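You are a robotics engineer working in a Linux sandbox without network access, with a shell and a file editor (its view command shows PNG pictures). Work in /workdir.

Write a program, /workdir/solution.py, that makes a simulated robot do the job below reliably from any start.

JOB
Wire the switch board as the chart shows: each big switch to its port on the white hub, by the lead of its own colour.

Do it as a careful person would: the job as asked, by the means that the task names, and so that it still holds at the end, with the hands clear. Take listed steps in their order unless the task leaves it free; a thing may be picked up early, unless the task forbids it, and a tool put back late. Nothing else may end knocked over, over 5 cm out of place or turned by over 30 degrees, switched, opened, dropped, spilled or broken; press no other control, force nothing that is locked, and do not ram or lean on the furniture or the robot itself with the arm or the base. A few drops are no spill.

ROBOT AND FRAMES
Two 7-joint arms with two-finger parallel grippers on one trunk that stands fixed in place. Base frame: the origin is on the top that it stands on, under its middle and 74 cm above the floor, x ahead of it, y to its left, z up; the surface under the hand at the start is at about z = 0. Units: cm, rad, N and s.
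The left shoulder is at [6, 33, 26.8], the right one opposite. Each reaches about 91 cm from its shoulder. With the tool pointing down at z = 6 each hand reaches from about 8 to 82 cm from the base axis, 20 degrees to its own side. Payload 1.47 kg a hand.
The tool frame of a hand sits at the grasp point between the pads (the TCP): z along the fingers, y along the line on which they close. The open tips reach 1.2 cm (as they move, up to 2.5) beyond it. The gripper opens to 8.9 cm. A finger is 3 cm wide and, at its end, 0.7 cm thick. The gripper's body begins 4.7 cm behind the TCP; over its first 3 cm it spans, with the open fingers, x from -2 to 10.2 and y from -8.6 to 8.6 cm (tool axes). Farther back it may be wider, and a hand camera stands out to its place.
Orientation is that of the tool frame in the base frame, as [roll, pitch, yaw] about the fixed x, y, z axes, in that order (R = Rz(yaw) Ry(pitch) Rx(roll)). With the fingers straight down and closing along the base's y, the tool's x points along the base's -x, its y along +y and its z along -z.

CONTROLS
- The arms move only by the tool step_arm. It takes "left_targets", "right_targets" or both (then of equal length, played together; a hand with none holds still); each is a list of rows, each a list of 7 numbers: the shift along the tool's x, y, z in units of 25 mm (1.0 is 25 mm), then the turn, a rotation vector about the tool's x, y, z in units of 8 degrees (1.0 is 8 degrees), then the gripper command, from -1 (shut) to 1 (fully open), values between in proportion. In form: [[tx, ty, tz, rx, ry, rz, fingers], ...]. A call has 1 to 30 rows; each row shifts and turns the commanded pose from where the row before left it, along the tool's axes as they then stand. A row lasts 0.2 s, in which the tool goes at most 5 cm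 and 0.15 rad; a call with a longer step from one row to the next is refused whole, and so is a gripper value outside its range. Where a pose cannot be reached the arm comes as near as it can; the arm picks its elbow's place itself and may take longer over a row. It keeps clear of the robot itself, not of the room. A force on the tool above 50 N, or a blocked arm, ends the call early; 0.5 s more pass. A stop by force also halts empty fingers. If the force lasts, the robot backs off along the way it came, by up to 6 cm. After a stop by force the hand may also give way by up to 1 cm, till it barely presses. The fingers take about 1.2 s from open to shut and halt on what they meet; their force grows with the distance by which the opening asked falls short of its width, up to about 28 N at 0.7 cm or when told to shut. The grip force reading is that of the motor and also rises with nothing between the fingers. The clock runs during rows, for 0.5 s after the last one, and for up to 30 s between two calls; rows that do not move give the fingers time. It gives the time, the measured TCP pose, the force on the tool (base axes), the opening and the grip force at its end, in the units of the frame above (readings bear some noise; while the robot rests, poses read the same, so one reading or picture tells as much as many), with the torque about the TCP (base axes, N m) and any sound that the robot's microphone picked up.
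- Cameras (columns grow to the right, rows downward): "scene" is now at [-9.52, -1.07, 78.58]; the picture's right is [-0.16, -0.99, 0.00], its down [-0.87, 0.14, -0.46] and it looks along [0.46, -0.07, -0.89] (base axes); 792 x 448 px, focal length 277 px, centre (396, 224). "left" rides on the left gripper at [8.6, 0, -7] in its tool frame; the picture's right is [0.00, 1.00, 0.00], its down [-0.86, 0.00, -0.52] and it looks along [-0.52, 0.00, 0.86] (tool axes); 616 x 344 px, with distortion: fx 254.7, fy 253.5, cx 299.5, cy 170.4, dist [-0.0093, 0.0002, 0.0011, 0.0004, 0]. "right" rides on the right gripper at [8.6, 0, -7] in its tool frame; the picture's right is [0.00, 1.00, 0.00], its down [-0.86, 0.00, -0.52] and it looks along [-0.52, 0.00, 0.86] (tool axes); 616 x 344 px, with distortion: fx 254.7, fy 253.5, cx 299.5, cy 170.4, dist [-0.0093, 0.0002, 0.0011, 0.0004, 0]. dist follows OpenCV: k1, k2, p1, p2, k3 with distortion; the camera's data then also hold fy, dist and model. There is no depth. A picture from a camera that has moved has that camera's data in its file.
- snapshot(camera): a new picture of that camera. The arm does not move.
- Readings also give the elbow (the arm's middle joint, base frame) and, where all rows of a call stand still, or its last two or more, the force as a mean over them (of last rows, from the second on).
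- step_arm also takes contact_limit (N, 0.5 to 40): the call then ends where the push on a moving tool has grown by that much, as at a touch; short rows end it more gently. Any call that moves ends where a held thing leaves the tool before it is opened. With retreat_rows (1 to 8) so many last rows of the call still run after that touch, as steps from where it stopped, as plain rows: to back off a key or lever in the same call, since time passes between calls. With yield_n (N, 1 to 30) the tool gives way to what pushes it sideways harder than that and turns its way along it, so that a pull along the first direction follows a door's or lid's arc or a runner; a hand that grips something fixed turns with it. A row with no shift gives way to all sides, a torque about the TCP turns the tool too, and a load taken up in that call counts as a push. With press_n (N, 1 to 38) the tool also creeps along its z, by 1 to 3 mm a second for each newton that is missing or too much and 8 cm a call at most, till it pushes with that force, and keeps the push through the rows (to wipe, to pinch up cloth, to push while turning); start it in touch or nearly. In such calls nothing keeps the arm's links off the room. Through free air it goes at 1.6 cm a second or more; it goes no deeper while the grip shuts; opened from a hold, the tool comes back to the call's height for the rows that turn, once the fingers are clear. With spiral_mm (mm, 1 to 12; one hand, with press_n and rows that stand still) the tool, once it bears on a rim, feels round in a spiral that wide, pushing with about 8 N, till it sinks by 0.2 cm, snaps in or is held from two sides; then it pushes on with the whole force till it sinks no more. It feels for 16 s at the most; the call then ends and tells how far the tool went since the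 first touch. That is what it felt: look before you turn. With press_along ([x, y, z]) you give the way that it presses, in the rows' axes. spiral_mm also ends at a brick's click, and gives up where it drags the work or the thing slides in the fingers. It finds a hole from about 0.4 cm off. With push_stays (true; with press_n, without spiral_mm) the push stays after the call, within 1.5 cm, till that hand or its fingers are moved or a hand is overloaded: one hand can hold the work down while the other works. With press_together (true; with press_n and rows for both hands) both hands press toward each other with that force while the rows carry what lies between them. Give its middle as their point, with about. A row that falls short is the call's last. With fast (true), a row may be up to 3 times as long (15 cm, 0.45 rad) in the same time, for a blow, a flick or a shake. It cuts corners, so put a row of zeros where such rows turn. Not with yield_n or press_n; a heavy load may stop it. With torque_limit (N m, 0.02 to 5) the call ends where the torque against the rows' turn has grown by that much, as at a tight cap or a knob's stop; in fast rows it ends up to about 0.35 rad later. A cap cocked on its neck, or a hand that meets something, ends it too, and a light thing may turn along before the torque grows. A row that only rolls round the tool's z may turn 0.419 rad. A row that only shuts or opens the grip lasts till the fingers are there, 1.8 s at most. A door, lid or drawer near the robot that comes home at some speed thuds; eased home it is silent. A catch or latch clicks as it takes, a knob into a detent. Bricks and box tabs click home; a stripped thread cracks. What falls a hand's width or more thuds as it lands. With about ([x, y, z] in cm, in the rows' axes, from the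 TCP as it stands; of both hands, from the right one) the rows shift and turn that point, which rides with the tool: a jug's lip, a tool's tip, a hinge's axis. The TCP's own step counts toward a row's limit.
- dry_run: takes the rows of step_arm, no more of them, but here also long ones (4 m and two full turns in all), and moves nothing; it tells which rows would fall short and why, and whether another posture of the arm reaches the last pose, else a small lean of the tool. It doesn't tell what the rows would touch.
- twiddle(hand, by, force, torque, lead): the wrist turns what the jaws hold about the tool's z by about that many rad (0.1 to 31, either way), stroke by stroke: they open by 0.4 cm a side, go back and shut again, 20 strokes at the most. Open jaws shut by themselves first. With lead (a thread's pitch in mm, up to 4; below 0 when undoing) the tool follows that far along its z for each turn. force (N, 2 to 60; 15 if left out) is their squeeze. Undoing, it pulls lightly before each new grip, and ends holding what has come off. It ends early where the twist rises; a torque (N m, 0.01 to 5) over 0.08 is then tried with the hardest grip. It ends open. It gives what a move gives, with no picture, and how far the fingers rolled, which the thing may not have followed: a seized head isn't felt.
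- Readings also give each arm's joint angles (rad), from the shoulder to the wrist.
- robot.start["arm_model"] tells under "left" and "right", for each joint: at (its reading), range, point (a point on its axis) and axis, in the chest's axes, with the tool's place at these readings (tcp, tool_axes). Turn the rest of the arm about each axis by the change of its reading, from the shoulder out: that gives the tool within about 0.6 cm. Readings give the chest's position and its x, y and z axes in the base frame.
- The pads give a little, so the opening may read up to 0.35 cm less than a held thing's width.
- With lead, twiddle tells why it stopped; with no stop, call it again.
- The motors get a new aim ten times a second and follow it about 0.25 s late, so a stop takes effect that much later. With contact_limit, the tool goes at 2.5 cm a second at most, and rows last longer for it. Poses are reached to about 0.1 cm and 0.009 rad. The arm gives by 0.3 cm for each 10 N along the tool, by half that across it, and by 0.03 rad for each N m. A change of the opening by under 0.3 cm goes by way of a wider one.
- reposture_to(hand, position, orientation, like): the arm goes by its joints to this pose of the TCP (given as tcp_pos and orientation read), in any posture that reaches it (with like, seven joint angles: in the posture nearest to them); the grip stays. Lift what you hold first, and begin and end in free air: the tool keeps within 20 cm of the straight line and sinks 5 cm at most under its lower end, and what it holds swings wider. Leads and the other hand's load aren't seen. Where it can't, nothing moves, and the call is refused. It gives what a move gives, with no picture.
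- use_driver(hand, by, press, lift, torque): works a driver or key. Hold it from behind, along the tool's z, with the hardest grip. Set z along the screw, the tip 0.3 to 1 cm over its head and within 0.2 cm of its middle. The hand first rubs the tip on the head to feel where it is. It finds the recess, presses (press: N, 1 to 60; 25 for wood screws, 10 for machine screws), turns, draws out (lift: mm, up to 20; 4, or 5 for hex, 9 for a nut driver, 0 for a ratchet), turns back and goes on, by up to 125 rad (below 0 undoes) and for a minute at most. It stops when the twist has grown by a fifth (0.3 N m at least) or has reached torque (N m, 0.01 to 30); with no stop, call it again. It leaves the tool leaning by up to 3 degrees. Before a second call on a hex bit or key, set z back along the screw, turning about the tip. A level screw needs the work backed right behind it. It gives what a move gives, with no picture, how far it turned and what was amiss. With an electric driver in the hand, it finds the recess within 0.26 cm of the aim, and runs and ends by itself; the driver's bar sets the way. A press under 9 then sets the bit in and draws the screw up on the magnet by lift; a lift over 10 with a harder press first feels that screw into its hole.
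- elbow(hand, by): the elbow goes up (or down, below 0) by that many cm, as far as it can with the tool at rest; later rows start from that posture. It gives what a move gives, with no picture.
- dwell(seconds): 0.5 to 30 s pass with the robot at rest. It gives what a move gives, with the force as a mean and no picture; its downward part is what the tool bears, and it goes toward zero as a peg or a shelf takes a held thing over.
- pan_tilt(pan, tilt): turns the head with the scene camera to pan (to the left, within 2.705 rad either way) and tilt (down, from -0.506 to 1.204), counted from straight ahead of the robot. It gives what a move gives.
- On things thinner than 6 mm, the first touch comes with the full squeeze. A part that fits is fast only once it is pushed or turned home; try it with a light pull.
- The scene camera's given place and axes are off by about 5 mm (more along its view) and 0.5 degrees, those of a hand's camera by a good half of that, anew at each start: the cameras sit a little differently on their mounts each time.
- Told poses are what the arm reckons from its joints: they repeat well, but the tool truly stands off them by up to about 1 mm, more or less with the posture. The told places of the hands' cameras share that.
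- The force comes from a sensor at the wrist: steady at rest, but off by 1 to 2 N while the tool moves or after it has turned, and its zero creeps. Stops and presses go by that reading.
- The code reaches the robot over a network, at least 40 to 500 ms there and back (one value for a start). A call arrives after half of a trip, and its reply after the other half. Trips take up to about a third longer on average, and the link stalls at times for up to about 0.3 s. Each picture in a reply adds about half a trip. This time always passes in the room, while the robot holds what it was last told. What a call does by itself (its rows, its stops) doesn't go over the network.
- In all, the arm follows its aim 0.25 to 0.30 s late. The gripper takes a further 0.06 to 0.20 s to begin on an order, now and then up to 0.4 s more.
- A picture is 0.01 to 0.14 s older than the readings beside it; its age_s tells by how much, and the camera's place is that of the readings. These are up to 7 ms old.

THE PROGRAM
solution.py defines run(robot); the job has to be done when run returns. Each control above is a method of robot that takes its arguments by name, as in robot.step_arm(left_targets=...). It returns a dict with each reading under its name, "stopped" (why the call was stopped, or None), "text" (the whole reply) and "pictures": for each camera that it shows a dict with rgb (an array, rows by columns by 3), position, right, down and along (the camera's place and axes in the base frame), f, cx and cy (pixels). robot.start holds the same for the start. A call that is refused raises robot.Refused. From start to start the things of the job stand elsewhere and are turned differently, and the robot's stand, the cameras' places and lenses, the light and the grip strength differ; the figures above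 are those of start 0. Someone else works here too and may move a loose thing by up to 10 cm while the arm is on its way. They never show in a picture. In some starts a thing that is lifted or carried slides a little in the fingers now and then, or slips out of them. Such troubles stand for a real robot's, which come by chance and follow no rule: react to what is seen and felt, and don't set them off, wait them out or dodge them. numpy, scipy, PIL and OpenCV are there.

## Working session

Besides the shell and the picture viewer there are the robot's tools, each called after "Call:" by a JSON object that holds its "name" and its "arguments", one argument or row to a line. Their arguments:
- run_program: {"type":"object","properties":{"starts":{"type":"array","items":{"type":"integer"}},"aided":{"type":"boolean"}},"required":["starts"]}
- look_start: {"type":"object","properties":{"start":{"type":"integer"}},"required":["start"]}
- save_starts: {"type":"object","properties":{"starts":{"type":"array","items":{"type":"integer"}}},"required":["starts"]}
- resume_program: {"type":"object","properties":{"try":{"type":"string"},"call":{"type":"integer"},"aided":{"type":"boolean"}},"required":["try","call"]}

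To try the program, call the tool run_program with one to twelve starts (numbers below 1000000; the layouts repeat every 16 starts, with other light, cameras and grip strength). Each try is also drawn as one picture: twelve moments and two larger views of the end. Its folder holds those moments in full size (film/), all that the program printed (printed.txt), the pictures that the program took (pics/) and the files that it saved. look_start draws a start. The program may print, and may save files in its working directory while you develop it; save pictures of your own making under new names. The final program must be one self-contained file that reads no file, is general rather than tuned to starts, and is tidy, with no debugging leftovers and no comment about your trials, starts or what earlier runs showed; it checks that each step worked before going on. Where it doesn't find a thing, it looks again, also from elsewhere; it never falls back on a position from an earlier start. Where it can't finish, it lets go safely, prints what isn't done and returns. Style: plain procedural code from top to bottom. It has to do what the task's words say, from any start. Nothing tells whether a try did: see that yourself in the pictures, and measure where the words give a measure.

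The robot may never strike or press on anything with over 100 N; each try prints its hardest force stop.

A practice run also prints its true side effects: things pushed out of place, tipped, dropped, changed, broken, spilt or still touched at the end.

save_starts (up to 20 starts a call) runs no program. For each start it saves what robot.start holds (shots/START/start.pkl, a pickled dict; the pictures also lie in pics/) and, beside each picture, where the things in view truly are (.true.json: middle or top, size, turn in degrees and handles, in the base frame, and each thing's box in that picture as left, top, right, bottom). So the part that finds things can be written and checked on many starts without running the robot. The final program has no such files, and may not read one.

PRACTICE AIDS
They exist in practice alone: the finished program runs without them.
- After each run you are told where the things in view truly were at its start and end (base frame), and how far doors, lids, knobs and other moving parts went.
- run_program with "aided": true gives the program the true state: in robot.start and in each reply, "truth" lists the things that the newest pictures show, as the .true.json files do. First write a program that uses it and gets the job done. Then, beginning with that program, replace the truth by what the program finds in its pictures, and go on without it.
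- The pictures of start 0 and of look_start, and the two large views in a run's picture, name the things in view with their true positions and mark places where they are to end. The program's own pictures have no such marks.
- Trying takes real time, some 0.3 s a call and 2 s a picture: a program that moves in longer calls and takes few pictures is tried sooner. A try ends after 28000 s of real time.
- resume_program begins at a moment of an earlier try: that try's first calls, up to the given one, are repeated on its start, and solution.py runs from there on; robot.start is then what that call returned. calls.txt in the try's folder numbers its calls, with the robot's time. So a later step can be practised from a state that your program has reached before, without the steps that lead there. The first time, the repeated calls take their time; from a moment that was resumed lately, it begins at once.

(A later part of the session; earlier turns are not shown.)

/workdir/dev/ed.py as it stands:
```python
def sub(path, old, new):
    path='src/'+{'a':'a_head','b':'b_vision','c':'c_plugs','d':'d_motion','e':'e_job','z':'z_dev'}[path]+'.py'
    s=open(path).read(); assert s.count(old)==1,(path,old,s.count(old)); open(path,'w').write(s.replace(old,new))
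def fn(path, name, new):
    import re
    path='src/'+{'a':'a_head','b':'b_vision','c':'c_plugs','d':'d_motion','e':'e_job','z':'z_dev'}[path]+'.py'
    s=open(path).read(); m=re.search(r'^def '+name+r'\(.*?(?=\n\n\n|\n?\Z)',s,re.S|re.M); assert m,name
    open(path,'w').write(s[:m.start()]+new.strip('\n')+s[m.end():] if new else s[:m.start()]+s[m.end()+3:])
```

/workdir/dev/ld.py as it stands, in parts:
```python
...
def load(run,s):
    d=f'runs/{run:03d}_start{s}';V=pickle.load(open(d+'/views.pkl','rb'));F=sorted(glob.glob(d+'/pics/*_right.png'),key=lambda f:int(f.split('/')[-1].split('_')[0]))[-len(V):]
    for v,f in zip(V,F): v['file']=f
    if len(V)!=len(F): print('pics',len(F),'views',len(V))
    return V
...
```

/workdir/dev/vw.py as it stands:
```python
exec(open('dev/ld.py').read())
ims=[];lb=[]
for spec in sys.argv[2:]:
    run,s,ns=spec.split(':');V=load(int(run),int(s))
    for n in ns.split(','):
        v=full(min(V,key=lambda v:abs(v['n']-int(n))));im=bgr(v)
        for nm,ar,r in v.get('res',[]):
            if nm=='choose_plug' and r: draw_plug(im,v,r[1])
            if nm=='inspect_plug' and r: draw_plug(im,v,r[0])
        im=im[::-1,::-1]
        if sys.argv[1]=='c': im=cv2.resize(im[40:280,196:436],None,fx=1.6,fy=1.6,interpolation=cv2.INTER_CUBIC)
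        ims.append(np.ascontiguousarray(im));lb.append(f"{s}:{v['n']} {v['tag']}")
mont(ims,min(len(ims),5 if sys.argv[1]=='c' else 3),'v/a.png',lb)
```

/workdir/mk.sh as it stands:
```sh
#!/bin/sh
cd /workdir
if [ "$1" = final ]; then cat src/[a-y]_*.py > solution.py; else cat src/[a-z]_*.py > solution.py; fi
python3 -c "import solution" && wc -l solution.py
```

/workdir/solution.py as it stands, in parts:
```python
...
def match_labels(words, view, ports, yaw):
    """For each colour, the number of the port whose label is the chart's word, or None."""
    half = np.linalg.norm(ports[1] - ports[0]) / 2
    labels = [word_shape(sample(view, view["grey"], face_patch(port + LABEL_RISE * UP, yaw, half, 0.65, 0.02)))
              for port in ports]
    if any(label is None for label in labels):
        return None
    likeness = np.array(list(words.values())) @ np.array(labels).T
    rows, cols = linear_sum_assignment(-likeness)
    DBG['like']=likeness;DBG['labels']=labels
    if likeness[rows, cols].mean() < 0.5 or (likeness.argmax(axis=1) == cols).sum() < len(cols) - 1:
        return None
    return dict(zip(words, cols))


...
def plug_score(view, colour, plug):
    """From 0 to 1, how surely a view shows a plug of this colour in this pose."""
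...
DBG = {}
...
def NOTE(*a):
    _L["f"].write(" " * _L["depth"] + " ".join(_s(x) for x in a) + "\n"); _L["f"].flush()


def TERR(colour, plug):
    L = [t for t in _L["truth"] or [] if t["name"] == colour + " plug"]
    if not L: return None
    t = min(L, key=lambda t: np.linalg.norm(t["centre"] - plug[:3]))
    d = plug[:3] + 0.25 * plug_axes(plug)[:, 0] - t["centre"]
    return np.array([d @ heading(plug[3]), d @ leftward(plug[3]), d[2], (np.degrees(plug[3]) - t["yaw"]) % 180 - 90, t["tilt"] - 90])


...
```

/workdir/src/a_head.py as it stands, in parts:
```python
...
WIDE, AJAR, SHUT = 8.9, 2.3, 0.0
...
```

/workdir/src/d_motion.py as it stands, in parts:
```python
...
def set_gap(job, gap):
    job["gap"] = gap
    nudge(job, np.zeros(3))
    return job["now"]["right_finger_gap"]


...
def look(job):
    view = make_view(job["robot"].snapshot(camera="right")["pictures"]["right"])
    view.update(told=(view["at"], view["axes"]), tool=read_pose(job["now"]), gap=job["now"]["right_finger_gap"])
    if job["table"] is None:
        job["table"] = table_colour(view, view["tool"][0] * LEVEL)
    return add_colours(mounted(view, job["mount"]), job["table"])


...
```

```bash
cd /workdir; cat src/e_*.py
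```

```text
# ---------------------------------------------------------------- getting to know the board

def raise_left_hand(job):
    place, axes = read_pose(job["now"], "left")
    rows = rows_through([(place, axes), (place * LEVEL + 56 * UP, axes)], AJAR, 3.5)
    job["now"] = job["robot"].step_arm(left_targets=rows)


def find_board(job):
    """Notes roughly where the switches are, from the head's camera; False if it doesn't see them."""
    robot = job["robot"]
    picture = robot.start["pictures"]["scene"]
    for pan in (None, 0.0, 0.3, -0.3):
        if pan is not None:
            move(job, (SHOULDER + [30, 0, 30], tool_axes(-0.5)))
            robot.pan_tilt(pan=pan, tilt=1.0)
            picture = robot.snapshot(camera="scene")["pictures"]["scene"]
        view = make_view(picture)
        row = find_switch_row(add_colours(view, table_colour(view, 25 * heading(0))))
        if row is not None:
            job.update(sockets=row, yaw=row_yaw(row.values()))
            return True
    return False


def measure_board(job, aside):
    """Measures all ten sockets and the camera's mount. Gives a close view of the hub, or None."""
    sockets = {colour: job["sockets"][colour] for colour in COLOURS}
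    lefts = np.sort([(place - by_board(job, 0, 0, 0)) @ leftward(job["yaw"]) for place in sockets.values()])
    hub = lefts[np.argmax(np.diff(lefts)):][:2].mean()
    views = [look_at_board(job, -13, aside, 24, 0.2), look_at_board(job, -13, aside, 13, 0.5),
             look_at_board(job, -3, hub + aside / 2, 11, 0.5)]
    rings = {colour: find_socket(views[1], place, job["yaw"], colour, 2.0) for colour, place in sockets.items()}
    if any(pixel is None for pixel in rings.values()):
        return None
    sockets = {colour: point_at_height(views[1], pixel, SOCKET_Z) for colour, pixel in rings.items()}
    mount, sockets, _ = fit_mount(views, [(views[1], *ring) for ring in rings.items()], sockets)
    rough = {"sockets": sockets, "yaw": row_yaw(sockets.values())}
    close = mounted(views[2], mount)
    ports = find_ports(close, by_board(rough, 0, hub, SOCKET_Z), rough["yaw"])
    if ports is None:
        return None
    sockets.update(enumerate(point_at_height(close, pixel, SOCKET_Z) for pixel in ports))
    sightings = [(view, name, find_socket(mounted(view, mount), place, rough["yaw"], name, 0.8))
                 for view in views for name, place in sockets.items() if in_clear_view(view, place)]
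    sightings = [seen for seen in sightings if seen[2] is not None]
    mount, sockets, scatter = fit_mount(views, sightings, sockets)
    if scatter > 0.8 or {name for _, name, _ in sightings} != set(sockets):
        return None
    job.update(mount=mount, sockets=sockets, yaw=row_yaw(sockets.values()))
    return mounted(views[2], mount)


def read_wiring(job):
    """The colour of the lead that belongs in each socket, or None."""
    go_home(job)
    for aside in (0, -3, 3, -6):
        hub_view = measure_board(job, aside)
        if hub_view is None:
            continue
        ports = [job["sockets"][number] for number in range(len(COLOURS))]
        words = chart_words(look_at_board(job, -10, aside - 5, 24, 0.9), np.mean(ports, axis=0), job["yaw"])
        numbers = words and match_labels(words, hub_view, ports, job["yaw"])
        if numbers:
            return {socket: colour for colour, number in numbers.items() for socket in (colour, int(number))}
    return None


def shift_sockets(job, seen):
    """Moves all the sockets' places as one, so that some of them come to where they were seen."""
    old, new = np.array([job["sockets"][name] for name in seen]), np.array(list(seen.values()))
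    spokes = old - old.mean(axis=0)
    angle = np.cross(spokes, new - new.mean(axis=0))[:, 2].sum() / (np.sum(spokes ** 2) + 10)
    job["sockets"] = {name: new.mean(axis=0) + turn(angle * UP) @ (place - old.mean(axis=0))
                      for name, place in job["sockets"].items()}
    job["yaw"] += angle


def follow_board(job):
    """Finds the board anew: by its caps if they have moved, then by its outermost empty sockets."""
    for left in (-3, 7, -13):
        view = look_at_board(job, -15, left, 25, 0.4)
        if caps_in_place(view, job["sockets"], job["yaw"]):
            break
        row = find_switch_row(view)
        if row is not None:
            shift_sockets(job, row)
            break
    empty = open_sockets(job, *COLOURS)
    seen = {}
    for name in empty[:1] + empty[1:][-1:]:
        place = job["sockets"][name]
        view = look_from(job, place - 3 * heading(job["yaw"]) + 8 * UP, job["yaw"], 0.5)
        pixel = find_socket(view, place, job["yaw"], name, 1.2)
        if pixel is not None:
            seen[name] = point_at_height(view, pixel, SOCKET_Z)
    if seen:
        shift_sockets(job, seen)


# ---------------------------------------------------------------- choosing a plug and a grip

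def open_sockets(job, *colours):
    """The sockets that still lack the leads of some colours, from left to right."""
    names = [name for name, wanted in job["wiring"].items() if wanted in colours and name not in job["seated"]]
    return sorted(names, key=lambda name: -job["sockets"][name][1])


def loose_plugs(job, view, colour, points):
    """The plugs of a colour that a view shows on a level grid of points, without those that are plugged in."""
    seated = [seated_plug(job, name) for name, wanted in job["wiring"].items() if wanted == colour]
    return [plug for plug in find_plugs(view, colour, points) if past_face(job, plug[:3]) < -0.5
            and all(plug_outline(view, other, project(view, plug[None, :3]))[0] > 1 for other in seated)]


def seated_plug(job, name):
    return np.r_[job["sockets"][name] - (PIN_TIP - PIN_LENGTH) * heading(job["yaw"]), job["yaw"], 0, 0]


def rate_lead(job, colour, plugs):
    """The cost of working on a lead now, which of its loose plugs to take, and the socket for that plug.

    A begun lead is finished first; then come those before the hub, where all cords will cross.
    The plug with the shorter way goes first, unless it would pass its own lead's other end."""
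    names = open_sockets(job, colour)
    cost = 60 * len(names) + 30 * (len(names) - len(plugs)) + 2 * job["setbacks"][colour] ** 2
    cost += np.mean([abs(plug[1] - job["sockets"][len(COLOURS) // 2][1]) for plug in plugs])
    plugs = sorted(plugs, key=lambda plug: -plug[1])
    if len(plugs) < len(names):
        names.sort(key=lambda name: abs(job["sockets"][name][1] - plugs[0][1]))
    ways = [abs(job["sockets"][name][1] - plug[1]) for name, plug in zip(names, plugs)]
    first = int(np.argmin(ways))
    if len(plugs) == 2 and (job["sockets"][names[first]][1] - plugs[1 - first][1]) * (1 - 2 * first) < 3:
        first = 1 - first
    first = (first + job["setbacks"][colour] // 2) % len(plugs)
    return cost, colour, plugs[first], names[first]


def choose_plug(job):
    """Looks over the table. Gives the colour, the pose and the socket of the plug to take next, or None."""
    go_home(job)
    choices, unseen = [], {colour for colour in COLOURS if open_sockets(job, colour)}
    for lookout in np.roll(LOOKOUTS, -(sum(job["setbacks"].values()) // 2), axis=0):
        view = look_at_board(job, *lookout)
        if not caps_in_place(view, job["sockets"], job["yaw"]):
            follow_board(job)
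        points = grid(by_board(job, 0, 0, BODY[2]), leftward(job["yaw"]), heading(job["yaw"]), (-45, 45), (-42, 0), 0.1)
        for colour in sorted(unseen):
            count = len(open_sockets(job, colour))
            plugs = loose_plugs(job, view, colour, points)[:count]
            if plugs:
                choices.append(rate_lead(job, colour, plugs))
                job["last_seen"][colour] = max(plugs, key=lambda plug: np.linalg.norm(plug - choices[-1][2]))
            if len(plugs) == count:
                unseen.remove(colour)
        if not unseen:
            break
    return min(choices, key=lambda choice: choice[0])[1:] if choices else None


def hand_yaw(plug):
    """The hand's yaw over a plug: the plug's own, or the opposite where the wrist can't turn so far."""
    outward = plug[:3] - SHOULDER
    yaw = wrap(plug[3])
    if yaw > np.arctan2(outward[1], outward[0]) + 0.1:
        return yaw - np.pi
    return yaw + np.pi if yaw < -2.9 else yaw


def inspect_plug(job, colour, plug):
    """Looks at a plug from close by. Gives its pose and the clutter around it, or None."""
    views = look_around(job, plug[:3] * LEVEL + TRAVEL_Z * UP, hand_yaw(plug))
    near = grid(plug[:3], leftward(0), heading(0), (-4, 4), (-4, 4), 0.1)
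    for view in views[::-1]:
        found = loose_plugs(job, view, colour, near)
        if not found:
            continue
        flat = min(found, key=lambda other: np.linalg.norm(other[:3] - plug[:3]))
        raised = [np.r_[point_at_height(view, project(view, flat[:3]), height), flat[3:]]
                  for height in np.arange(BODY[2], 4, 0.5)]
        start = max(raised, key=lambda other: sum(plug_score(each, colour, other) for each in views))
        fitted = fit_plug(views, colour, start, FREE)
        if fitted[2] + 0.5 * abs(fitted[4]) < BODY[2] + 0.15:
            fitted = fit_plug(views, colour, np.r_[fitted[:2], BODY[2], fitted[3], 0, 0], FLAT)
        if np.median([plug_score(each, colour, fitted) for each in views]) > 0.65:
            return fitted, find_clutter(views, colour, fitted)
    return None


def grip_pose(plug, along, clearance):
    """The hand's pose with the fingers around a point of a plug's axis and their tips off the table."""
    point = plug[:3] + along * plug_axes(plug)[:, 0]
    axes = reaching(point, turn(-np.clip(plug[4], 0, 0.3) * leftward(plug[3])) @ tool_axes(hand_yaw(plug)))
    lowest = (FINGER_CORNERS @ axes[2]).min()
    depth = max(FINGER_TIP - 0.45, (clearance - point[2] - lowest) / -axes[2, 2])
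    return point - depth * axes[:, 2], axes


def cramped(job, pose):
    """How far the hand in a pose would reach into the board or into a plug that sits in it."""
    corners = pose[0] + HAND_CORNERS @ pose[1].T
    overlaps = [0, *np.minimum(past_face(job, corners) + 1.0, BOARD_TOP + 0.6 - corners[:, 2])]
    for name in job["seated"]:
        spine = job["sockets"][name] - np.arange(5)[:, None] * heading(job["yaw"])
        overlaps += list(([2.4, 3.6, 4.0] - abs((spine - pose[0]) @ pose[1])).min(axis=1))
    return max(overlaps)


def plan_grip(job, plug, clutter, setbacks):
    """Where along a plug the fingers have room, its body if they can, and the hand's pose there; or None.

    Cords in the way are expected to yield, but less so near the board and after each setback."""
    points, solid = clutter
    stubborn = setbacks % 3 + 2 * (past_face(job, points) > -7)
    weights = np.maximum(solid, (points[:, 2] > 3 * CORD_RADIUS) * stubborn / 8)
    grips = []
    for along in (-0.6, -1.1, 0.5, 1.5, -2.0, -3.0, -4.0):
        pose = grip_pose(plug, along, 0.22)
        beside = (abs((points - pose[0]) @ pose[1]) < FINGER_CORNERS[0] + 0.15).all(axis=1)
        if beside.any() and along > SLEEVE_END:
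            pose = grip_pose(plug, along, 0.48)
        grips.append((weights @ beside + 300 * cramped(job, pose) + 10 * abs(along + 0.6), along, pose))
    cost, along, pose = min(grips, key=lambda grip: grip[0])
    return (along, pose) if cost < (50, 50, 20, 150, 150, 0)[setbacks % 6] else None


def open_sides(job, plug, pose, clutter, setbacks):
    """Level shifts that bring a plug, gripped with a pose, out from under all cords: the shortest
    one, and one that takes it to a new place."""
    points, solid = clutter
    shifts = grid(np.zeros(3), heading(plug[3]), leftward(plug[3]), (-6, 6), (-6, 6), 0.5).reshape(-1, 3)
    rear = min((pose[0] - plug[:3]) @ heading(plug[3]) - 2, SLEEVE_END - 1)

    def in_the_way(things, share):
        x, y, _ = np.moveaxis((things - plug[:3] - share * shifts[:, None]) @ turn(plug[3] * UP), 2, 0)
        return np.sqrt(np.maximum(np.sum((x > rear) & (x < PIN_TIP + 0.4) & (abs(y) < 2), axis=1) - 4, 0))

    lengths = np.linalg.norm(shifts, axis=1)
    cost = lengths + in_the_way(points[points[:, 2] > plug[2] + 0.35], 1) + 0.5 * in_the_way(points[solid], 0.5)
    cost += 0.4 * shifts @ heading(job["yaw"] + 2.1 * (setbacks // 2))
    cost += [20 * cramped(job, (pose[0] + shift, pose[1])) for shift in shifts]
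    unchanged = 3 * np.maximum(3.5 - lengths, 0) + 2 * out_of_the_open(job, plug[:3] + shifts)
    return shifts[np.argmin(cost)], shifts[np.argmin(cost + unchanged)]


# ---------------------------------------------------------------- handling a plug
# A hold is the middle and the direction of the gripped plug, both in the tool frame.

def take(job, pose, aside):
    """Shuts the fingers at a pose; False if they can't get there, find nothing or are caught. With
    a shift aside, they come down there and then brush over the plug, which pushes cords off it."""
    over = pose[0] + 2 * BODY[2] * UP, pose[1]
    entry = over[0] + aside, pose[1]
    job["gap"] = 0.3 if aside.any() else AJAR
    travel(job, entry)
    steady_arm(job)
    if aside.any():
        if not (ease(job, entry) and ease(job, over)):
            return False
        set_gap(job, AJAR)
    if ease(job, pose):
        settle(job, pose, FINGER_TIP * UP)
    place, axes = read_pose(job["now"])
    if np.linalg.norm(place - pose[0]) > 0.35 or np.linalg.norm(axes - pose[1]) > 0.1:
        return False
    return set_gap(job, SHUT) > 0.1


def drag(job, *shifts):
    """Takes what the fingers hold just off the table and through some shifts; False if it is caught fast."""
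    nudge(job, 0.3 * UP)
    place, axes = read_pose(job["now"])
    if strain(job) < GENTLE and np.any(shifts):
        ease(job, *[(place + shift, axes) for shift in shifts])
    return strain(job) < GENTLE


def let_go(job):
    """Opens the fingers and lifts them clear. They leave toward the board, which slackens a cord
    that has looped round them; if one still holds them back, they give way to it and wriggle."""
    set_gap(job, AJAR)
    for twist in (0, -0.5, 0.5, 0):
        place, axes = read_pose(job["now"])
        clear = place - 1.5 * axes[:, 2], turn(twist * UP) @ axes
        inward = np.clip(-past_face(job, place) - 4, 0, 10) * heading(job["yaw"])
        high = above(clear)[0]
        if move(job, clear, (high + inward / 2, clear[1]), (high * LEVEL + inward + 14 * UP, clear[1]),
                step=0.5, contact_limit=3.5) and strain(job) < 2.5:
            return
        force = np.array(job["now"]["right_wrist_force"])
        nudge(job, 3 * force * LEVEL / max(strain(job), 1), step=0.35, contact_limit=3)


def plan_pull(job, colour, plug, place):
    """A level shift of a cord, gripped at a place, that draws its plug into the open without
    tugging at the lead's other end; and how poor that shift is."""
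    shifts = grid(np.zeros(3), heading(0), leftward(0), (-14, 14), (-14, 14), 1.0).reshape(-1, 3)
    length = np.linalg.norm(place - plug[:3])
    spans = np.linalg.norm(place + shifts - plug[:3], axis=1)
    drawn = np.maximum(spans - length, 0)
    ends = plug[:3] + (place + shifts - plug[:3]) * (drawn / spans)[:, None]
    cost = 1.5 * abs(drawn - 8) + 0.2 * np.linalg.norm(shifts, axis=1)
    cost += out_of_the_open(job, ends) + out_of_the_open(job, place + shifts)
    for name in job["seated"]:
        if job["wiring"][name] == colour:
            rest = place - seated_plug(job, name)[:3]
            longest = max(np.linalg.norm(rest), LEAD_LENGTH - 1.1 * length)
            cost += 5 * np.maximum(np.linalg.norm(rest + shifts, axis=1) - longest, 0)
    return shifts[np.argmin(cost)], cost.min()


def pull_cord(job, colour, plug):
    """Draws a plug that is hidden or hemmed in out by a free stretch of its cord."""
    behind = plug[:3] * LEVEL - (13 + past_face(job, plug[:3]) / 2) * heading(job["yaw"])
    views = look_around(job, behind + 14 * UP, job["yaw"])
    wanted, caution = ((8, 25), (13, 25), (6, 10))[job["pulls"] % 3]
    job["pulls"] += 1
    grips = []
    for stretch, way, crowd in find_cord(views, colour, plug[:3]):
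        pose = grip_pose(stretch, 0, 0.1)
        pull, cost = plan_pull(job, colour, plug, stretch[:3])
        grips.append((cost + abs(way - wanted) + caution * crowd + 100 * cramped(job, pose), pose, pull))
    if grips:
        _, (place, axes), pull = min(grips, key=lambda grip: grip[0])
        if take(job, (place, axes), np.zeros(3)):
            drag(job, 3.5 * UP, pull + 3.5 * UP, pull + UP)


def check_hold(job, view, colour, hold):
    """The hold as a view shows it; None if the plug has left the fingers or has slid too far in them."""
    view = add_colours(dict(view), job["table"], blur=1.5)
    place, axes = view["tool"]
    along = axes @ hold[1]
    angles = Rotation.from_matrix(np.c_[along, axes[:, 1], np.cross(along, axes[:, 1])]).as_euler("ZYX")
    plug = np.r_[place + axes @ hold[0], angles * [1, -1, 1]]
    fitted = fit_plug([view], colour, plug, (1, 1, 0, 0, 0, 0))
    pixels, own, _ = window(view, colour, fitted[:3])
    shown = np.mean(own[plug_outline(view, fitted, pixels, [BODY_CORNERS]) < 0] > 0.2)
    slide = (fitted[:3] - plug[:3]) @ along
    NOTE('held', shown, view["gap"], slide, plug, TERR(colour, plug))
    if shown < 0.4 or view["gap"] < 2 * BODY[1] - 0.15 or not -0.55 < slide < 0.9:
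        return None
    return hold[0] + slide * (abs(slide) > 0.25) * hold[1], hold[1]


def push_home(job, socket, tip):
    """Pushes the held plug, whose tip is at a point of the tool frame, into a socket until it snaps.

    A pin that misses feels for the hole. One that binds is let loose to line up with the hole, as
    a harder push would shove the board."""
    ahead = heading(job["yaw"])

    def depth():
        place, axes = read_pose(job["now"])
        return (place + axes @ tip - socket) @ ahead

    job["heard"] = ""
    nudge(job, (PIN_LENGTH - depth()) * ahead, step=0.2, contact_limit=7)
    if depth() < 0.4:
        pose = read_pose(job["now"])
        move(job, pose, pose, press_n=9, spiral_mm=6, press_along=(ahead @ pose[1]).tolist())
    if depth() < 0.4:
        return False
    stroke = PIN_LENGTH + 0.7 - depth()
    for force in (14, 15, 17):
        if nudge(job, stroke * ahead, step=0.12, contact_limit=force):
            nudge(job, 0.05 * np.dot(job["now"]["right_wrist_force"], ahead) * ahead)
        if "snap" in job["heard"]:
            return True
        set_gap(job, job["now"]["right_finger_gap"] + 0.5)
        nudge(job, -0.15 * ahead)
        if set_gap(job, SHUT) < BODY[1]:
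            break
    return False


def insert(job, name, hold):
    """Carries the held plug to its socket and plugs it in; False if it is not in."""
    colour, socket, ahead = job["wiring"][name], job["sockets"][name], heading(job["yaw"])
    tip = hold[0] + PIN_TIP * hold[1]
    upright = tool_axes(job["yaw"] - np.pi * (hold[1][0] > 0))
    axes = reaching(socket - 2 * ahead, turn(-np.arcsin(hold[1][2]) * leftward(job["yaw"])) @ upright, ahead)
    before = socket - 1.5 * ahead - axes @ tip, axes
    lifted = above(read_pose(job["now"]))
    if not (carry(job, (lifted[0], reaching(lifted[0], upright))) and carry(job, before)
            and caps_in_place(look(job), job["sockets"], job["yaw"])):
        return False
    steady_arm(job)
    if not move(job, before, contact_limit=5):
        return False
    view = look(job)
    hold = check_hold(job, view, colour, hold)
    if hold is None:
        return False
    tip = hold[0] + PIN_TIP * hold[1]
    pixel = find_socket(view, socket, job["yaw"], name, 0.4, narrow=True) if hold[1][0] < 0 else None
    if pixel is not None:
        ray = rays(view, pixel)
        error = view["at"] + ray * ((socket - view["at"]) @ ahead) / (ray @ ahead) - socket
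        NOTE('socket error', error)
        socket = socket + error * [1, 1, 0.5]
    before = socket - 0.6 * ahead - axes @ tip, axes
    if move(job, before, step=0.5, contact_limit=6) and settle(job, before, tip) and push_home(job, socket, tip):
        return True
    move(job, (before[0] - ahead, axes), step=0.4)
    job["missed"] = True
    return False


def plug_in(job, colour, plug, name):
    """One try at a plug: it is plugged in if it can be taken by its body, else brought into the open."""
    setbacks = job["setbacks"][colour]
    seen = inspect_plug(job, colour, plug)
    grip = seen and plan_grip(job, *seen, setbacks)
    if grip is None:
        if seen or setbacks:
            pull_cord(job, colour, plug)
        return False
    (plug, clutter), (along, pose) = seen, grip
    aside, away = open_sides(job, plug, pose, clutter, setbacks)
    if not take(job, pose, aside):
        return False
    place, axes = read_pose(job["now"])
    width = job["now"]["right_finger_gap"] / (2 * BODY[1])
    on_edge = abs(width - np.sqrt(2)) < 0.07
    if on_edge:
        plug[2] = max(plug[2], width * BODY[2])
    direction = plug_axes(plug)[:, 0] @ pose[1] * [1, 0, 1]
    hold = (plug[:3] - place) @ axes * [1, 0, 1], direction / np.linalg.norm(direction)
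    usable = -BODY[0] < along < 0 and -0.12 < direction[2] < 0.35 and (on_edge or width < (1.08, 1.4)[setbacks > 3])
    hold = check_hold(job, look(job), colour, hold) if usable else None
    if hold is None:
        drag(job, aside, away)
        return False
    if not drag(job, aside):
        return False
    if insert(job, name, hold):
        return True
    carry(job, (place + away, axes))
    ease(job, (place + away + 0.3 * UP, axes))
    return False


def check_socket(job, name):
    """Whether a socket's plug is seen to sit in it. One that stands out of it is pushed home."""
    colour, home, ahead = job["wiring"][name], seated_plug(job, name), heading(job["yaw"])
    view = look_from(job, home[:3] + 5 * ahead + 8 * UP, job["yaw"])
    plug = fit_plug([view], colour, home, (1, 0.1, 0, 0, 0, 0.5))
    NOTE('check', name, (plug - home)[0], plug_score(view, colour, plug))
    if plug_score(view, colour, plug) < 0.6:
        return False
    if (home[:3] - plug[:3]) @ ahead < 0.3 and name in job["seated"]:
        return True
    pose = grip_pose(plug, -0.9, 0)
    tip = (plug[:3] + PIN_TIP * ahead - pose[0]) @ pose[1]
    snapped = take(job, pose, np.zeros(3)) and push_home(job, job["sockets"][name], tip)
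    let_go(job)
    return snapped or name in job["seated"]


# ---------------------------------------------------------------- the job

def wire_board(job):
    """Works through the plugs until a look at all the sockets shows that each has its own."""
    for _ in range(ATTEMPTS):
        choice = choose_plug(job)
        if choice is None:
            believed = job["seated"]
            names = sorted(job["wiring"], key=lambda name: -job["sockets"][name][1])
            job["seated"] = {name for name in names if check_socket(job, name)}
            missing = open_sockets(job, *COLOURS)
            if not missing:
                return
            colour = job["wiring"][missing[0]]
            if missing[0] not in believed:
                pull_cord(job, colour, job["last_seen"].get(colour, seated_plug(job, missing[0])))
                let_go(job)
            continue
        colour, plug, name = choice
        job["missed"] = False
        if plug_in(job, colour, plug, name):
            job["seated"].add(name)
            job["setbacks"][colour] = 0
        else:
            job["setbacks"][colour] += 1
        let_go(job)
        if job["missed"]:
            follow_board(job)


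def run(robot):
    job = {"robot": robot, "now": robot.start, "gap": WIDE, "heard": "", "table": None, "mount": np.zeros(6),
           "seated": set(), "last_seen": {}, "pulls": 0, "setbacks": dict.fromkeys(COLOURS, 0)}
    raise_left_hand(job)
    if not find_board(job):
        print("Not done: the switch board was not found.")
        return
    job["wiring"] = read_wiring(job)
    if job["wiring"] is None:
        print("Not done: the chart or the hub's labels could not be read.")
        return
    job["gap"] = AJAR
    wire_board(job)
    go_home(job)
    for name in open_sockets(job, *COLOURS):
        print(f"Not done: the {job['wiring'][name]} lead is not in", "its switch." if name in COLOURS else "the hub.")
```

```bash
cd /workdir; cat src/z_dev.py; cat dev/lg.sh; dev/lg.sh 22 22 200 235 220
```

```text
# ---- development logging
import pickle, time, traceback
np.set_printoptions(precision=2, suppress=True, linewidth=250)
DBG = {}
_L = {"depth": 0, "views": [], "truth": None, "calls": 0, "f": None, "ev": []}


def _s(x):
    if isinstance(x, dict):
        if "rgb" in x: return "<view %s>" % x.get("n")
        if "robot" in x: return ""
        return "{" + ", ".join(f"{k}:{_s(v)}" for k, v in x.items()) + "}"
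    if isinstance(x, np.ndarray):
        if x.shape == (3, 3): return "R" + str(Rotation.from_matrix(x @ np.diag([-1., 1, -1])).as_euler("ZYX"))
        return str(x) if x.size < 13 else f"<{x.shape}>"
    if isinstance(x, (list, tuple)): return "(" + ", ".join(_s(v) for v in x[:12]) + ")"
    if isinstance(x, (float, np.floating)): return "%.2f" % x
    return str(x)


def NOTE(*a):
    _L["f"].write(" " * _L["depth"] + " ".join(_s(x) for x in a) + "\n"); _L["f"].flush()


def TERR(colour, plug):
    L = [t for t in _L["truth"] or [] if t["name"] == colour + " plug"]
    if not L: return None
    t = min(L, key=lambda t: np.linalg.norm(t["centre"] - plug[:3]))
    d = plug[:3] + 0.25 * plug_axes(plug)[:, 0] - t["centre"]
    return np.array([d @ heading(plug[3]), d @ leftward(plug[3]), d[2], (np.degrees(plug[3]) - t["yaw"]) % 180 - 90, t["tilt"] - 90])


class _Robot:
    def __init__(self, robot): self.r = robot; self.start = robot.start; self.Refused = robot.Refused
    def __getattr__(self, name):
        def call(**k):
            r = getattr(self.r, name)(**k); _L["calls"] += 1
            if r.get("truth") and name == "snapshot": _L["truth"] = r["truth"]
            if "right_tcp_pos" in r:
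                extra = [l[:110] for l in r["text"].split("\n") if not l.startswith(("t:", "left", "right", "chest", "head ", "stops so far"))]
                NOTE("#%d" % _L["calls"], "t", r["t"], np.array(r["right_tcp_pos"]), read_pose(r)[1], "F", np.array(r["right_wrist_force"]), "gap", r["right_finger_gap"],
                     "j", np.round(r["right_joint angles"], 1)[[0, 1, 2, 4, 6]], {a: b for a, b in k.items() if "targets" not in a}, *extra)
                _L["t"] = r["t"]
            return r
        return call


def _trace(name):
    inner = globals()[name]
    def outer(*a, **k):
        NOTE(">", name, *[x for x in a if not isinstance(x, list)]); _L["depth"] += 1
        try: r = inner(*a, **k)
        finally: _L["depth"] -= 1
        NOTE("<", name, r, TERR(a[1], r[0]) if name == "inspect_plug" and r else "")
        if name == "pull_cord": _L["ev"].append("~")
        if name == "plug_in": _L["ev"].append(a[1][0].upper() if r else a[1][0])
        if name in ("inspect_plug", "plan_grip", "choose_plug", "open_sides", "check_hold", "take"): _L["views"][-1].setdefault("res", []).append((name, [x for x in a[1:] if not isinstance(x, dict)], r))
        return r
    globals()[name] = outer


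for _n in "read_wiring choose_plug inspect_plug plan_grip open_sides take check_hold push_home insert plug_in follow_board let_go pull_cord".split():
    if _n in globals(): _trace(_n)
_look = look


def look(job, *a, **k):
    v = _look(job, *a, **k); v["n"] = _L["calls"]
    tag = next(f.name for f in traceback.extract_stack()[-2::-1] if not f.name.startswith(("look", "<")))
    _L["views"].append(dict({k: v[k] for k in ("at", "axes", "focal", "centre", "dist", "told", "tool", "gap", "n")}, truth=_L["truth"], tag=tag,
                            job=pickle.loads(pickle.dumps({k: x for k, x in job.items() if k not in ("robot", "now")}))))
    NOTE("look", v["n"], tag)
    return v


_run = run
ATTEMPTS = 32


def run(robot):
    _L["f"] = open("log.txt", "w"); t0 = time.process_time()
    try: _run(_Robot(robot))
    except Exception: print(traceback.format_exc()[-600:])
    pickle.dump(_L["views"], open("views.pkl", "wb"))
    print("".join(_L["ev"]), "t", _L.get("t"), "cpu %.0f" % (time.process_time() - t0))
#!/bin/sh
# run start from to
awk -v a=$3 -v b=$4 '$1~/^#/{n=substr($1,2)+0} n>b{exit} n>=a{print}' runs/$(printf %03d $1)_start$2/log.txt | sed -E 's/ +/ /g; s/stopped in row ([0-9]+) \(right hand\): the force on the tool changed.*/STOP\1/; s/contact_limit/cl/' | cut -c1-${5:-170}
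 #200 t 359.60 [34.15 -6.35 2.89] R[-1.04 0.01 -0. ] F [ 0.2 -0.1 0.2] gap 2.30 j [-0.6 0.6 1.3 -1. -0.6] {cl:5.30}
 #201 t 365.30 [34.14 -6.35 2.89] R[-1.04 0.01 -0. ] F [-0.2 0.2 0.1] gap 1.31 j [-0.6 0.6 1.3 -1. -0.6] {}
 < take True 
 #202 t 366.10 [34.12 -6.37 3.2 ] R[-1.04 0.01 -0. ] F [-0.3 0.3 -0.2] gap 1.31 j [-0.6 0.6 1.3 -1. -0.7] {}
 #203 t 367.70 [33.4 -6.59 3.29] R[-1.03 0. 0. ] F [ 2.5 -1.2 0.7] gap 1.31 j [-0.7 0.6 1.3 -1. -0.6] {cl:5.03} STOP5
< plug_in False 
> let_go 
 #204 t 368.80 [33.28 -6.5 3.17] R[-1.03 0. 0. ] F [ 0. -0.1 0. ] gap 2.30 j [-0.7 0.6 1.3 -1. -0.6] {}
 #205 t 375.40 [41.8 -6.71 14.06] R[-1.03 0. 0. ] F [-0.1 0.1 -0.2] gap 2.30 j [-0.8 0.6 1.6 -0.7 -0.9] {cl:3.50}
< let_go None 
> choose_plug 
 #206 t 377.80 [31.09 9.49 25.01] R[-0.02 0. 0. ] F [ 2.2 -0.4 -0.7] gap 2.30 j [-0.3 0.7 1.7 -0.7 -1.6] {}
 #207 t 378.70 [31.11 9.48 24.97] R[-0.02 0. -0. ] F [ 1.8 0. -1. ] gap 2.30 j [-0.3 0.7 1.6 -0.7 -1.6] {hand:right, position:(31.09, 9.49, 25.01), orientation:(3.14, -0.00, 3.12), like:(-1.15, 0.60, 2.10, 2.20, -0.50, 1
 #208 t 380.70 [36.27 26.37 18.12] R[-0.02 0. -0. ] F [ 1.9 0. -1. ] gap 2.30 j [ 0.6 1. 1.1 -0.9 -1.7] {}
 look 209 choose_plug
 #210 t 383.50 [41.18 14.22 15.97] R[-0.01 -0. 0.01] F [ 1.8 0.1 -0.9] gap 2.30 j [ 0.1 0.9 1.2 -0.8 -1.7] {}
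 look 211 choose_plug
 #212 t 387.00 [29.01 9.48 24.98] R[-0.02 0.4 -0. ] F [ 1.2 -0.4 -2.3] gap 2.30 j [-0.2 0.8 1.6 -0.4 -1.7] {}
 look 213 choose_plug
< choose_plug (green, [33.89 -6.85 0.6 -1.14 0. 0. ], 4) 
> plug_in green [33.89 -6.85 0.6 -1.14 0. 0. ] 4
 > inspect_plug green [33.89 -6.85 0.6 -1.14 0. 0. ]
 #214 t 390.20 [ 28.69 -14.79 10.56] R[-1.13 0.35 0. ] F [-0.4 -0.1 -1.4] gap 2.30 j [-1.6 0.9 1.9 -0.7 -1. ] {}
 look 215 inspect_plug
 #216 t 392.40 [43.32 -8. 10.35] R[-1.14 0.35 -0.01] F [-0.4 -0.4 -1.4] gap 2.30 j [-0.9 0.8 1.4 -0.6 -1.1] {}
 look 217 inspect_plug
 #218 t 394.00 [33.84 -6.88 9.53] R[-1.14 -0. 0. ] F [-0.7 0.4 0.3] gap 2.30 j [-0.9 0.5 1.7 -0.7 -0.8] {}
 look 219 inspect_plug
 < inspect_plug ([33.79 -6.8 0.6 -1.12 0. 0. ], (<(2423, 3)>, <(2423,)>)) [ 0.07 -0.15 0. -0.29 0. ]
 > plan_grip [33.79 -6.8 0.6 -1.12 0. 0. ] (<(2423, 3)>, <(2423,)>) 2
 < plan_grip (-0.60, ([33.53 -6.26 2.9 ], R[-1.12 0. 0. ])) 
 > open_sides [33.79 -6.8 0.6 -1.12 0. 0. ] ([33.53 -6.26 2.9 ], R[-1.12 0. 0. ]) (<(2423, 3)>, <(2423,)>) 2
 < open_sides ([1.35 0.65 0. ], [3.8 0.17 0. ]) 
 > take ([33.53 -6.26 2.9 ], R[-1.12 0. 0. ]) [1.35 0.65 0. ]
 #220 t 397.00 [34.91 -5.62 9.51] R[-1.12 0. -0. ] F [-0.3 0. 0.4] gap 0.19 j [-0.8 0.5 1.6 -0.6 -0.8] {}
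 #221 t 400.80 [34.95 -5.58 4.09] R[-1.12 0. -0. ] F [0. 0.2 0.2] gap 0.19 j [-0.5 0.5 1.2 -0.8 -0.7] {cl:5.00}
 #222 t 402.40 [33.49 -6.31 4.08] R[-1.11 0. 0. ] F [0. 0.1 0. ] gap 0.19 j [-0.6 0.4 1.3 -0.8 -0.7] {cl:5.22}
 #223 t 403.70 [33.49 -6.31 4.07] R[-1.11 0. 0. ] F [ 0. 0. -0.1] gap 2.30 j [-0.6 0.4 1.3 -0.8 -0.7] {}
 #224 t 405.10 [33.54 -6.28 2.89] R[-1.12 0. -0. ] F [ 0.1 -0.2 0.5] gap 2.30 j [-0.5 0.5 1.2 -0.8 -0.7] {cl:5.40}
 #225 t 406.60 [33.54 -6.28 2.91] R[-1.12 0. -0. ] F [ 0.3 -0.2 1. ] gap 1.31 j [-0.5 0.5 1.2 -0.8 -0.7] {} stopped in row 1 (right hand): the force on the tool passed its limit at 50 N (the readings are from after the
 < take True 
 #226 t 407.40 [33.54 -6.28 3.15] R[-1.12 0. -0. ] F [ 0.4 0.2 -0.1] gap 1.31 j [-0.6 0.5 1.2 -0.8 -0.7] {}
 #227 t 410.70 [37.27 -6.1 3.2 ] R[-1.12 0. -0. ] F [-0.4 0.3 0.2] gap 1.31 j [-0.5 0.5 1.2 -0.8 -0.7] {cl:5.04}
< plug_in False 
> let_go 
 #228 t 411.90 [37.27 -6.09 3.2 ] R[-1.12 0. -0. ] F [-0.4 0.1 0. ] gap 2.30 j [-0.5 0.5 1.2 -0.8 -0.7] {}
 #229 t 417.70 [41.76 -6.15 14. ] R[-1.12 0. -0. ] F [ 0. -0.1 0. ] gap 2.30 j [-0.8 0.5 1.5 -0.6 -1. ] {cl:3.50}
< let_go None 
> choose_plug 
 #230 t 420.10 [31. 9.35 25.02] R[-0.01 -0. -0. ] F [ 2.1 0.1 -1. ] gap 2.30 j [-0.3 0.6 1.6 -0.6 -1.6] {}
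 #231 t 421.00 [31.03 9.38 25. ] R[-0.02 -0. -0. ] F [ 2.2 0. -0.9] gap 2.30 j [-0.3 0.6 1.6 -0.6 -1.6] {hand:right, position:(31.00, 9.35, 25.02), orientation:(3.14, 0.00, 3.13), like:(-1.15, 0.60, 2.10, 2.20, -0.50, 1.
 #232 t 423.20 [36.19 26.3 17.97] R[-0.02 0. -0. ] F [ 2.2 0. -1.2] gap 2.30 j [ 0.6 1. 1. -0.8 -1.7] {}
 look 233 choose_plug
 #234 t 425.90 [41.1 14.31 16.09] R[-0.01 -0. 0. ] F [ 1.9 -0.1 -1. ] gap 2.30 j [ 0.1 0.8 1.2 -0.8 -1.7] {}
 look 235 choose_plug
```

```bash
cd /workdir; grep -n "#225" runs/022_start22/log.txt | cut -c1-500; sed -n 222,228p runs/022_start22/calls.txt | cut -c1-600; cat runs/022_start22/printed.txt | head; grep -c "passed its limit" runs/0{14,15,16,17,18,19,20,21,22}_start*/log.txt | grep -v ":0"; python3 dev/vw.py f 22:22:215,217,219,199
```

```text
367:  #225 t 406.60 [33.54 -6.28  2.91] R[-1.12  0.   -0.  ] F [ 0.3 -0.2  1. ] gap 1.31 j [-0.5  0.5  1.2 -0.8 -0.7] {} stopped in row 1 (right hand): the force on the tool passed its limit at 50 N (the readings are from after the
222 402.4 s step_arm
223 403.7 s step_arm
224 405.1 s step_arm
225 406.6 s step_arm
226 407.4 s step_arm
227 410.7 s step_arm
228 411.9 s step_arm
OOrrG~gggGRrr~rRBByYY t 1060.9 cpu 82
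runs/020_start5/log.txt:1
runs/022_start22/log.txt:1
```

View /workdir/v/a.png

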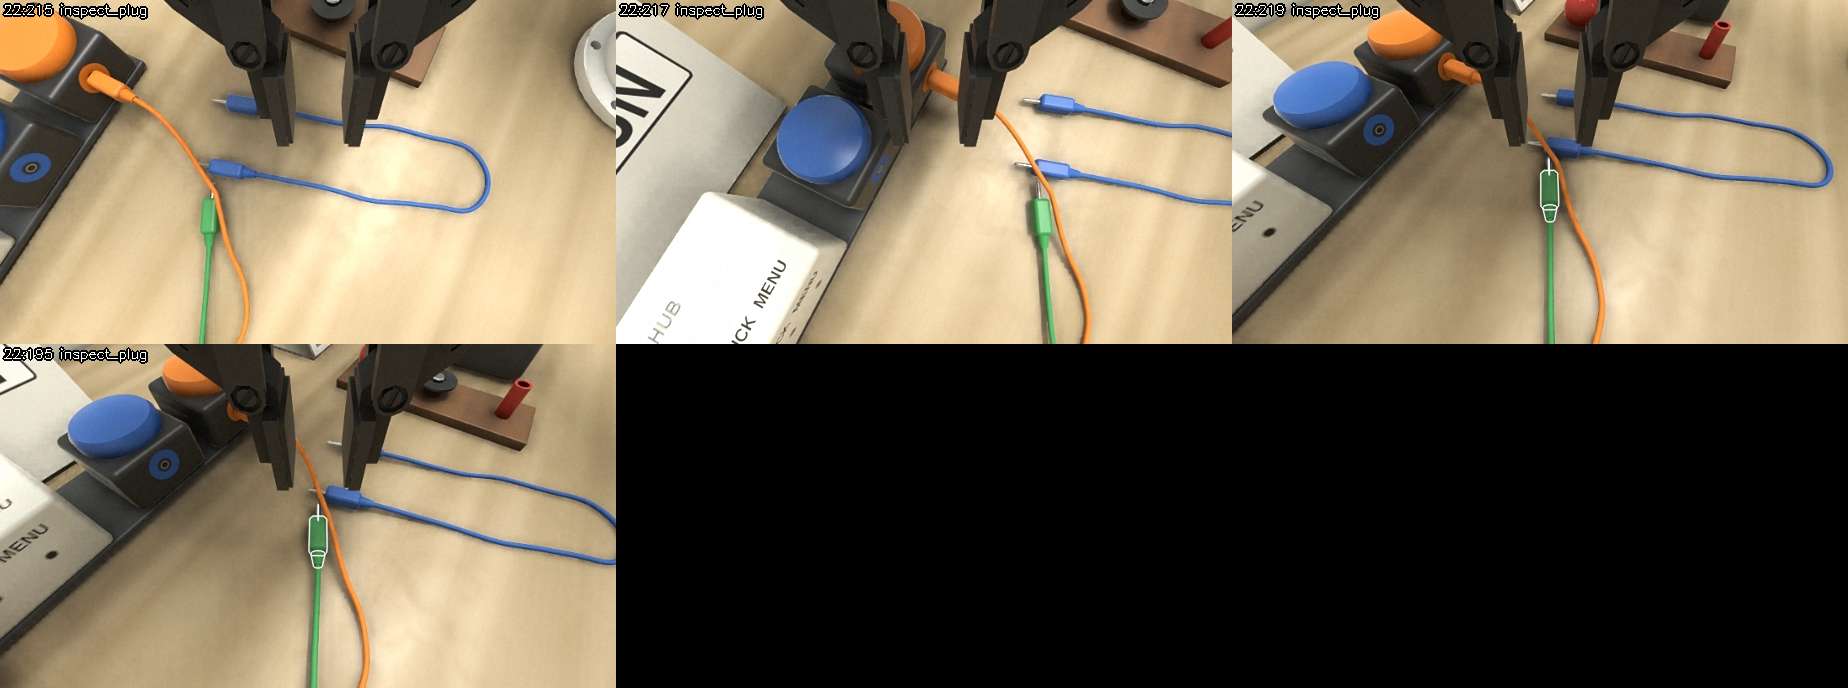

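```bash
cd /workdir; ls runs/022_start22 | head -20; ls runs | tail -12; grep -rl "hardest" runs/022* 2>/dev/null | head; cat dev/exp.py; cat dev/res.py
```

```text
calls.txt
film
film.png
log.txt
pics
printed.txt
solution.py
views.pkl
020_start13
020_start14
020_start5
020_start7
020_start9
021_start5
022_start10
022_start12
022_start15
022_start22
022_start29
022_start8
runs/022_start22/views.pkl
# append an experiment body to the dev build, with a saved job state
import sys,pickle,subprocess,textwrap
run,s,n=map(int,sys.argv[1:4]);subprocess.run('./mk.sh')
V=pickle.load(open(f'runs/{run:03d}_start{s}/views.pkl','rb'));J=[v for v in V if v['n']<=n][-1]['job']
open('solution.py','a').write(f'''

def _run(robot):
    job = {{**pickle.loads({pickle.dumps(J)!r}), "robot": robot}}
    job["now"] = robot.dwell(seconds=0.5)
'''+textwrap.indent(sys.stdin.read(),'    '))
# append a saved job state (from the first view after call N) to the dev build
import sys,pickle,subprocess
run,s,n=map(int,sys.argv[1:4]);subprocess.run('./mk.sh')
V=pickle.load(open(f'runs/{run:03d}_start{s}/views.pkl','rb'));J=next(v for v in V if v['n']>n)['job']
open('solution.py','a').write(f'''

def _run(robot):
    global ATTEMPTS
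    job = {{"last_seen": {{}}, "pulls": 0, **pickle.loads({pickle.dumps(J)!r}), "robot": robot}}
    job["now"] = robot.dwell(seconds=0.5)
    {sys.argv[4] if len(sys.argv)>4 else 'pass'}
    wire_board(job)
    look_at_board(job, *LOOKOUTS[0])
    print(open_sockets(job, *COLOURS))
''')
```

```bash
cd /workdir; python3 dev/exp.py 22 22 224 <<'E'
job["gap"]=AJAR
look(job)
set_gap(job, SHUT)
print([l for l in job["now"]["text"].split("\n") if not l.startswith(("left","chest","head"))])
look(job)
E
```

```text
1294 solution.py
```

Call:
{"name": "resume_program", "arguments": {
  "try": "022_start22",
  "call": 224,
  "aided": true
}}

```text
start 22: the program ran to its end; ended at 412 s after 4 calls; force stops 0; side effects: switch green lead b is still touched; switch orange lead is still touched; picture: runs/023_start22/film.png
truly, at the start (base frame, cm): yellow lead middle [26.1, 26.6, 0.3]; yellow plug middle [35.3, 33.7, 0.6], turned 117.0 degrees; yellow plug middle [36.6, 32.8, 0.6], turned 129.0 degrees; red lead middle [20.4, 15.2, 0.5]; red plug middle [30.5, 21.0, 0.6], turned -64.0 degrees; red plug middle [32.3, 15.2, 0.6], turned -88.0 degrees; orange lead middle [27.0, 10.5, 0.3]; orange plug middle [39.3, 13.0, 0.6], turned 84.0 degrees; orange plug middle [38.3, 7.1, 0.6], turned 95.0 degrees; green lead middle [25.5, 2.0, 0.3]; green plug middle [37.5, 0.1, 0.6], turned 63.0 degrees; green plug middle [35.8, -5.0, 0.6], turned 67.0 degrees; blue lead middle [23.9, -16.1, 0.3]; blue plug middle [34.8, -10.3, 0.6], turned 105.0 degrees; blue plug middle [36.2, -15.6, 0.6], turned 105.0 degrees; switch board middle [49.9, 12.4, 3.1], turned -91.0 degrees
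truly, at the end (base frame, cm): yellow lead middle [26.1, 26.6, 0.3]; yellow plug middle [35.3, 33.7, 0.6], turned 117.0 degrees; yellow plug middle [36.6, 32.8, 0.6], turned 129.0 degrees; red lead middle [27.0, 7.7, 0.6]; red plug middle [30.0, 19.9, 0.6], turned -24.0 degrees; red plug middle [39.2, 9.8, 0.7], turned 28.0 degrees; orange lead middle [34.2, -0.5, 1.3]; orange plug middle [44.7, 9.4, 3.3], turned 89.0 degrees; orange plug middle [44.5, -12.0, 3.3], turned 88.0 degrees; green lead middle [31.7, 11.5, 1.0]; green plug middle [44.9, 22.9, 3.3], turned 90.0 degrees; green plug middle [34.0, -6.9, 0.6], turned 26.0 degrees; blue lead middle [23.9, -16.1, 0.3]; blue plug middle [34.8, -10.3, 0.6], turned 105.0 degrees; blue plug middle [36.2, -15.6, 0.6], turned 105.0 degrees; dust washer middle [33.0, -26.5, 2.3], turned 90.0 degrees
['t: 412.1', 'right_tcp_pos: [33.55, -6.27, 2.91]', 'right_orientation: [-3.141, 0.0, 2.019]', 'right_wrist_force: [0.6, -0.5, 0.3]', 'right_mean force: [0.54, -0.32, 0.35]', 'right_moment: [-0.02, 0.0, 0.02]', 'right_finger_gap: 1.28', 'right_grip_force: 28.2', 'right_joint angles: [-0.539, 0.463, 1.227, 2.51, -0.803, 0.627, -0.667]', 'right_elbow: [21.11, -36.32, 52.2]', "right joints allow a turn about the tool's z of: [4.189, -2.618]"]
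 t 412.1 cpu 0
```

```bash
cd /workdir; cat dev/bm.py; cat > dev/jumps.py <<'E'
import sys,pickle,glob,numpy as np
np.set_printoptions(precision=1,suppress=True)
for d in sorted(sum([glob.glob(f'runs/{int(r):03d}_start*') for r in sys.argv[1:]],[])):
    try: V=pickle.load(open(d+'/views.pkl','rb'))
    except Exception: continue
    last={}
    for v in V:
        for t in v['truth'] or []:
            n=t['name']
            if 'plug' in n or 'lead' in n: continue
            c=np.array(t.get('centre',t.get('top',[0,0,0])))
            if n in last and np.linalg.norm(c-last[n])>0.8 and sum(x['name']==n for x in v['truth'])==1: print(d,v['n'],n,last[n],c)
            last[n]=c
E
python3 dev/jumps.py 12 13 14 15 16 17 18 19 20 22 | head -30
```

```text
exec(open('dev/ld.py').read())
run=int(sys.argv[1])
for s in map(int,sys.argv[2:]):
    last=None
    for v in load(run,s):
        b=[(t['centre'],t['yaw']) for t in v['truth'] or [] if t['name']=='switch board']
        if b and b!=last: print(s,v['n'],v['tag'],b);last=b
runs/014_start13 480 switch board [46.   1.   3.1] [44.9  0.9  3.1]
runs/014_start13 781 switch board [45.1  0.9  3.1] [43.2  0.7  3.1]
runs/014_start13 825 switch board [43.2  0.7  3.1] [41.2  0.4  3.1]
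runs/016_start11 34 switch board [45.1 -0.2  3.1] [40.  -1.1  3.1]
runs/017_start11 34 switch board [45.1 -0.2  3.1] [38.8 -1.3  3.1]
runs/017_start11 139 switch board [38.8 -1.3  3.1] [25.5 -4.3  3.1]
```

```bash
cd /workdir; cp -r src src_022; python3 - <<'E'
exec(open('dev/ed.py').read())
sub('b',"    DBG['like']=likeness;DBG['labels']=labels\n","")
sub('e',"""    NOTE('held', shown, view["gap"], slide, plug, TERR(colour, plug))\n""","")
sub('e',"""        NOTE('socket error', error)\n""","")
sub('e',"""    NOTE('check', name, (plug - home)[0], plug_score(view, colour, plug))\n""","")
sub('z','follow_board let_go pull_cord"','follow_board let_go pull_cord check_socket"')
E
./mk.sh final; grep -n "NOTE\|DBG\|TERR\|truth" solution.py; python3 -m pyflakes solution.py 2>&1 | head; awk 'length>120' solution.py | wc -l; cat dev/why.py
```

```text
1203 solution.py
python3.13: No module named pyflakes
0
import sys,re
run=int(sys.argv[1]);al='-a' in sys.argv
for s in [a for a in sys.argv[2:] if a!='-a']:
    T=open(f'runs/{run:03d}_start{s}/log.txt').read()
    for m in re.finditer(r'^> plug_in(.*?)^< plug_in (\w+)',T,re.S|re.M):
        B=m.group(1);L=B.split('\n');n=re.search(r'#(\d+)',B).group(1)
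        ev=[];ctx=[]
        for l in L[1:]:
            t=l.strip()
            if t.startswith('>'): ctx.append(t.split()[1])
            if t.startswith('<'):
                f=ctx.pop()
                if f=='inspect_plug': ev.append('insp '+re.sub(r'\s+',' ',t[15:].split(',')[0].strip('( ')))
                if f=='plan_grip': ev.append('al'+t.split()[2].strip('(,'))
                if f=='open_sides': ev.append('d'+re.sub(r'\s+',' ',t[13:].strip()).replace(' 0. ]',']').replace(' 0.]',']'))
                if f in('take','push_home') and 'False' in t: ev.append(f+'!')
                if f=='pull_cord': ev.append('PULL')
            if t.startswith('held'): ev.append('h'+'/'.join(t.split()[1:4]))
            if t.startswith('#') and ('stopped' in t or 'heard' in t) and 'push_home' not in ctx: ev.append(t.split()[0]+' '+(ctx[-1] if ctx else '')+' STOP '+t.split('}')[-1].split('):')[-1][:24].replace('the force on the tool c',''))
            if 'contact_limit:15' in t or 'contact_limit:17' in t: ev.append('REGRIP')
            if 'spiral_mm' in t: ev.append('spiral')
            if 'passed its limit' in t or 'pop' in t: ev.append('!!'+t.split()[0])
        if m.group(2)=='False' or al or any('STOP' in e or 'REGRIP' in e or '!!' in e for e in ev): print(s,'#'+n,L[0].split()[0],'>',L[0].split()[-1],m.group(2)[0],'|',' '.join(ev))
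```

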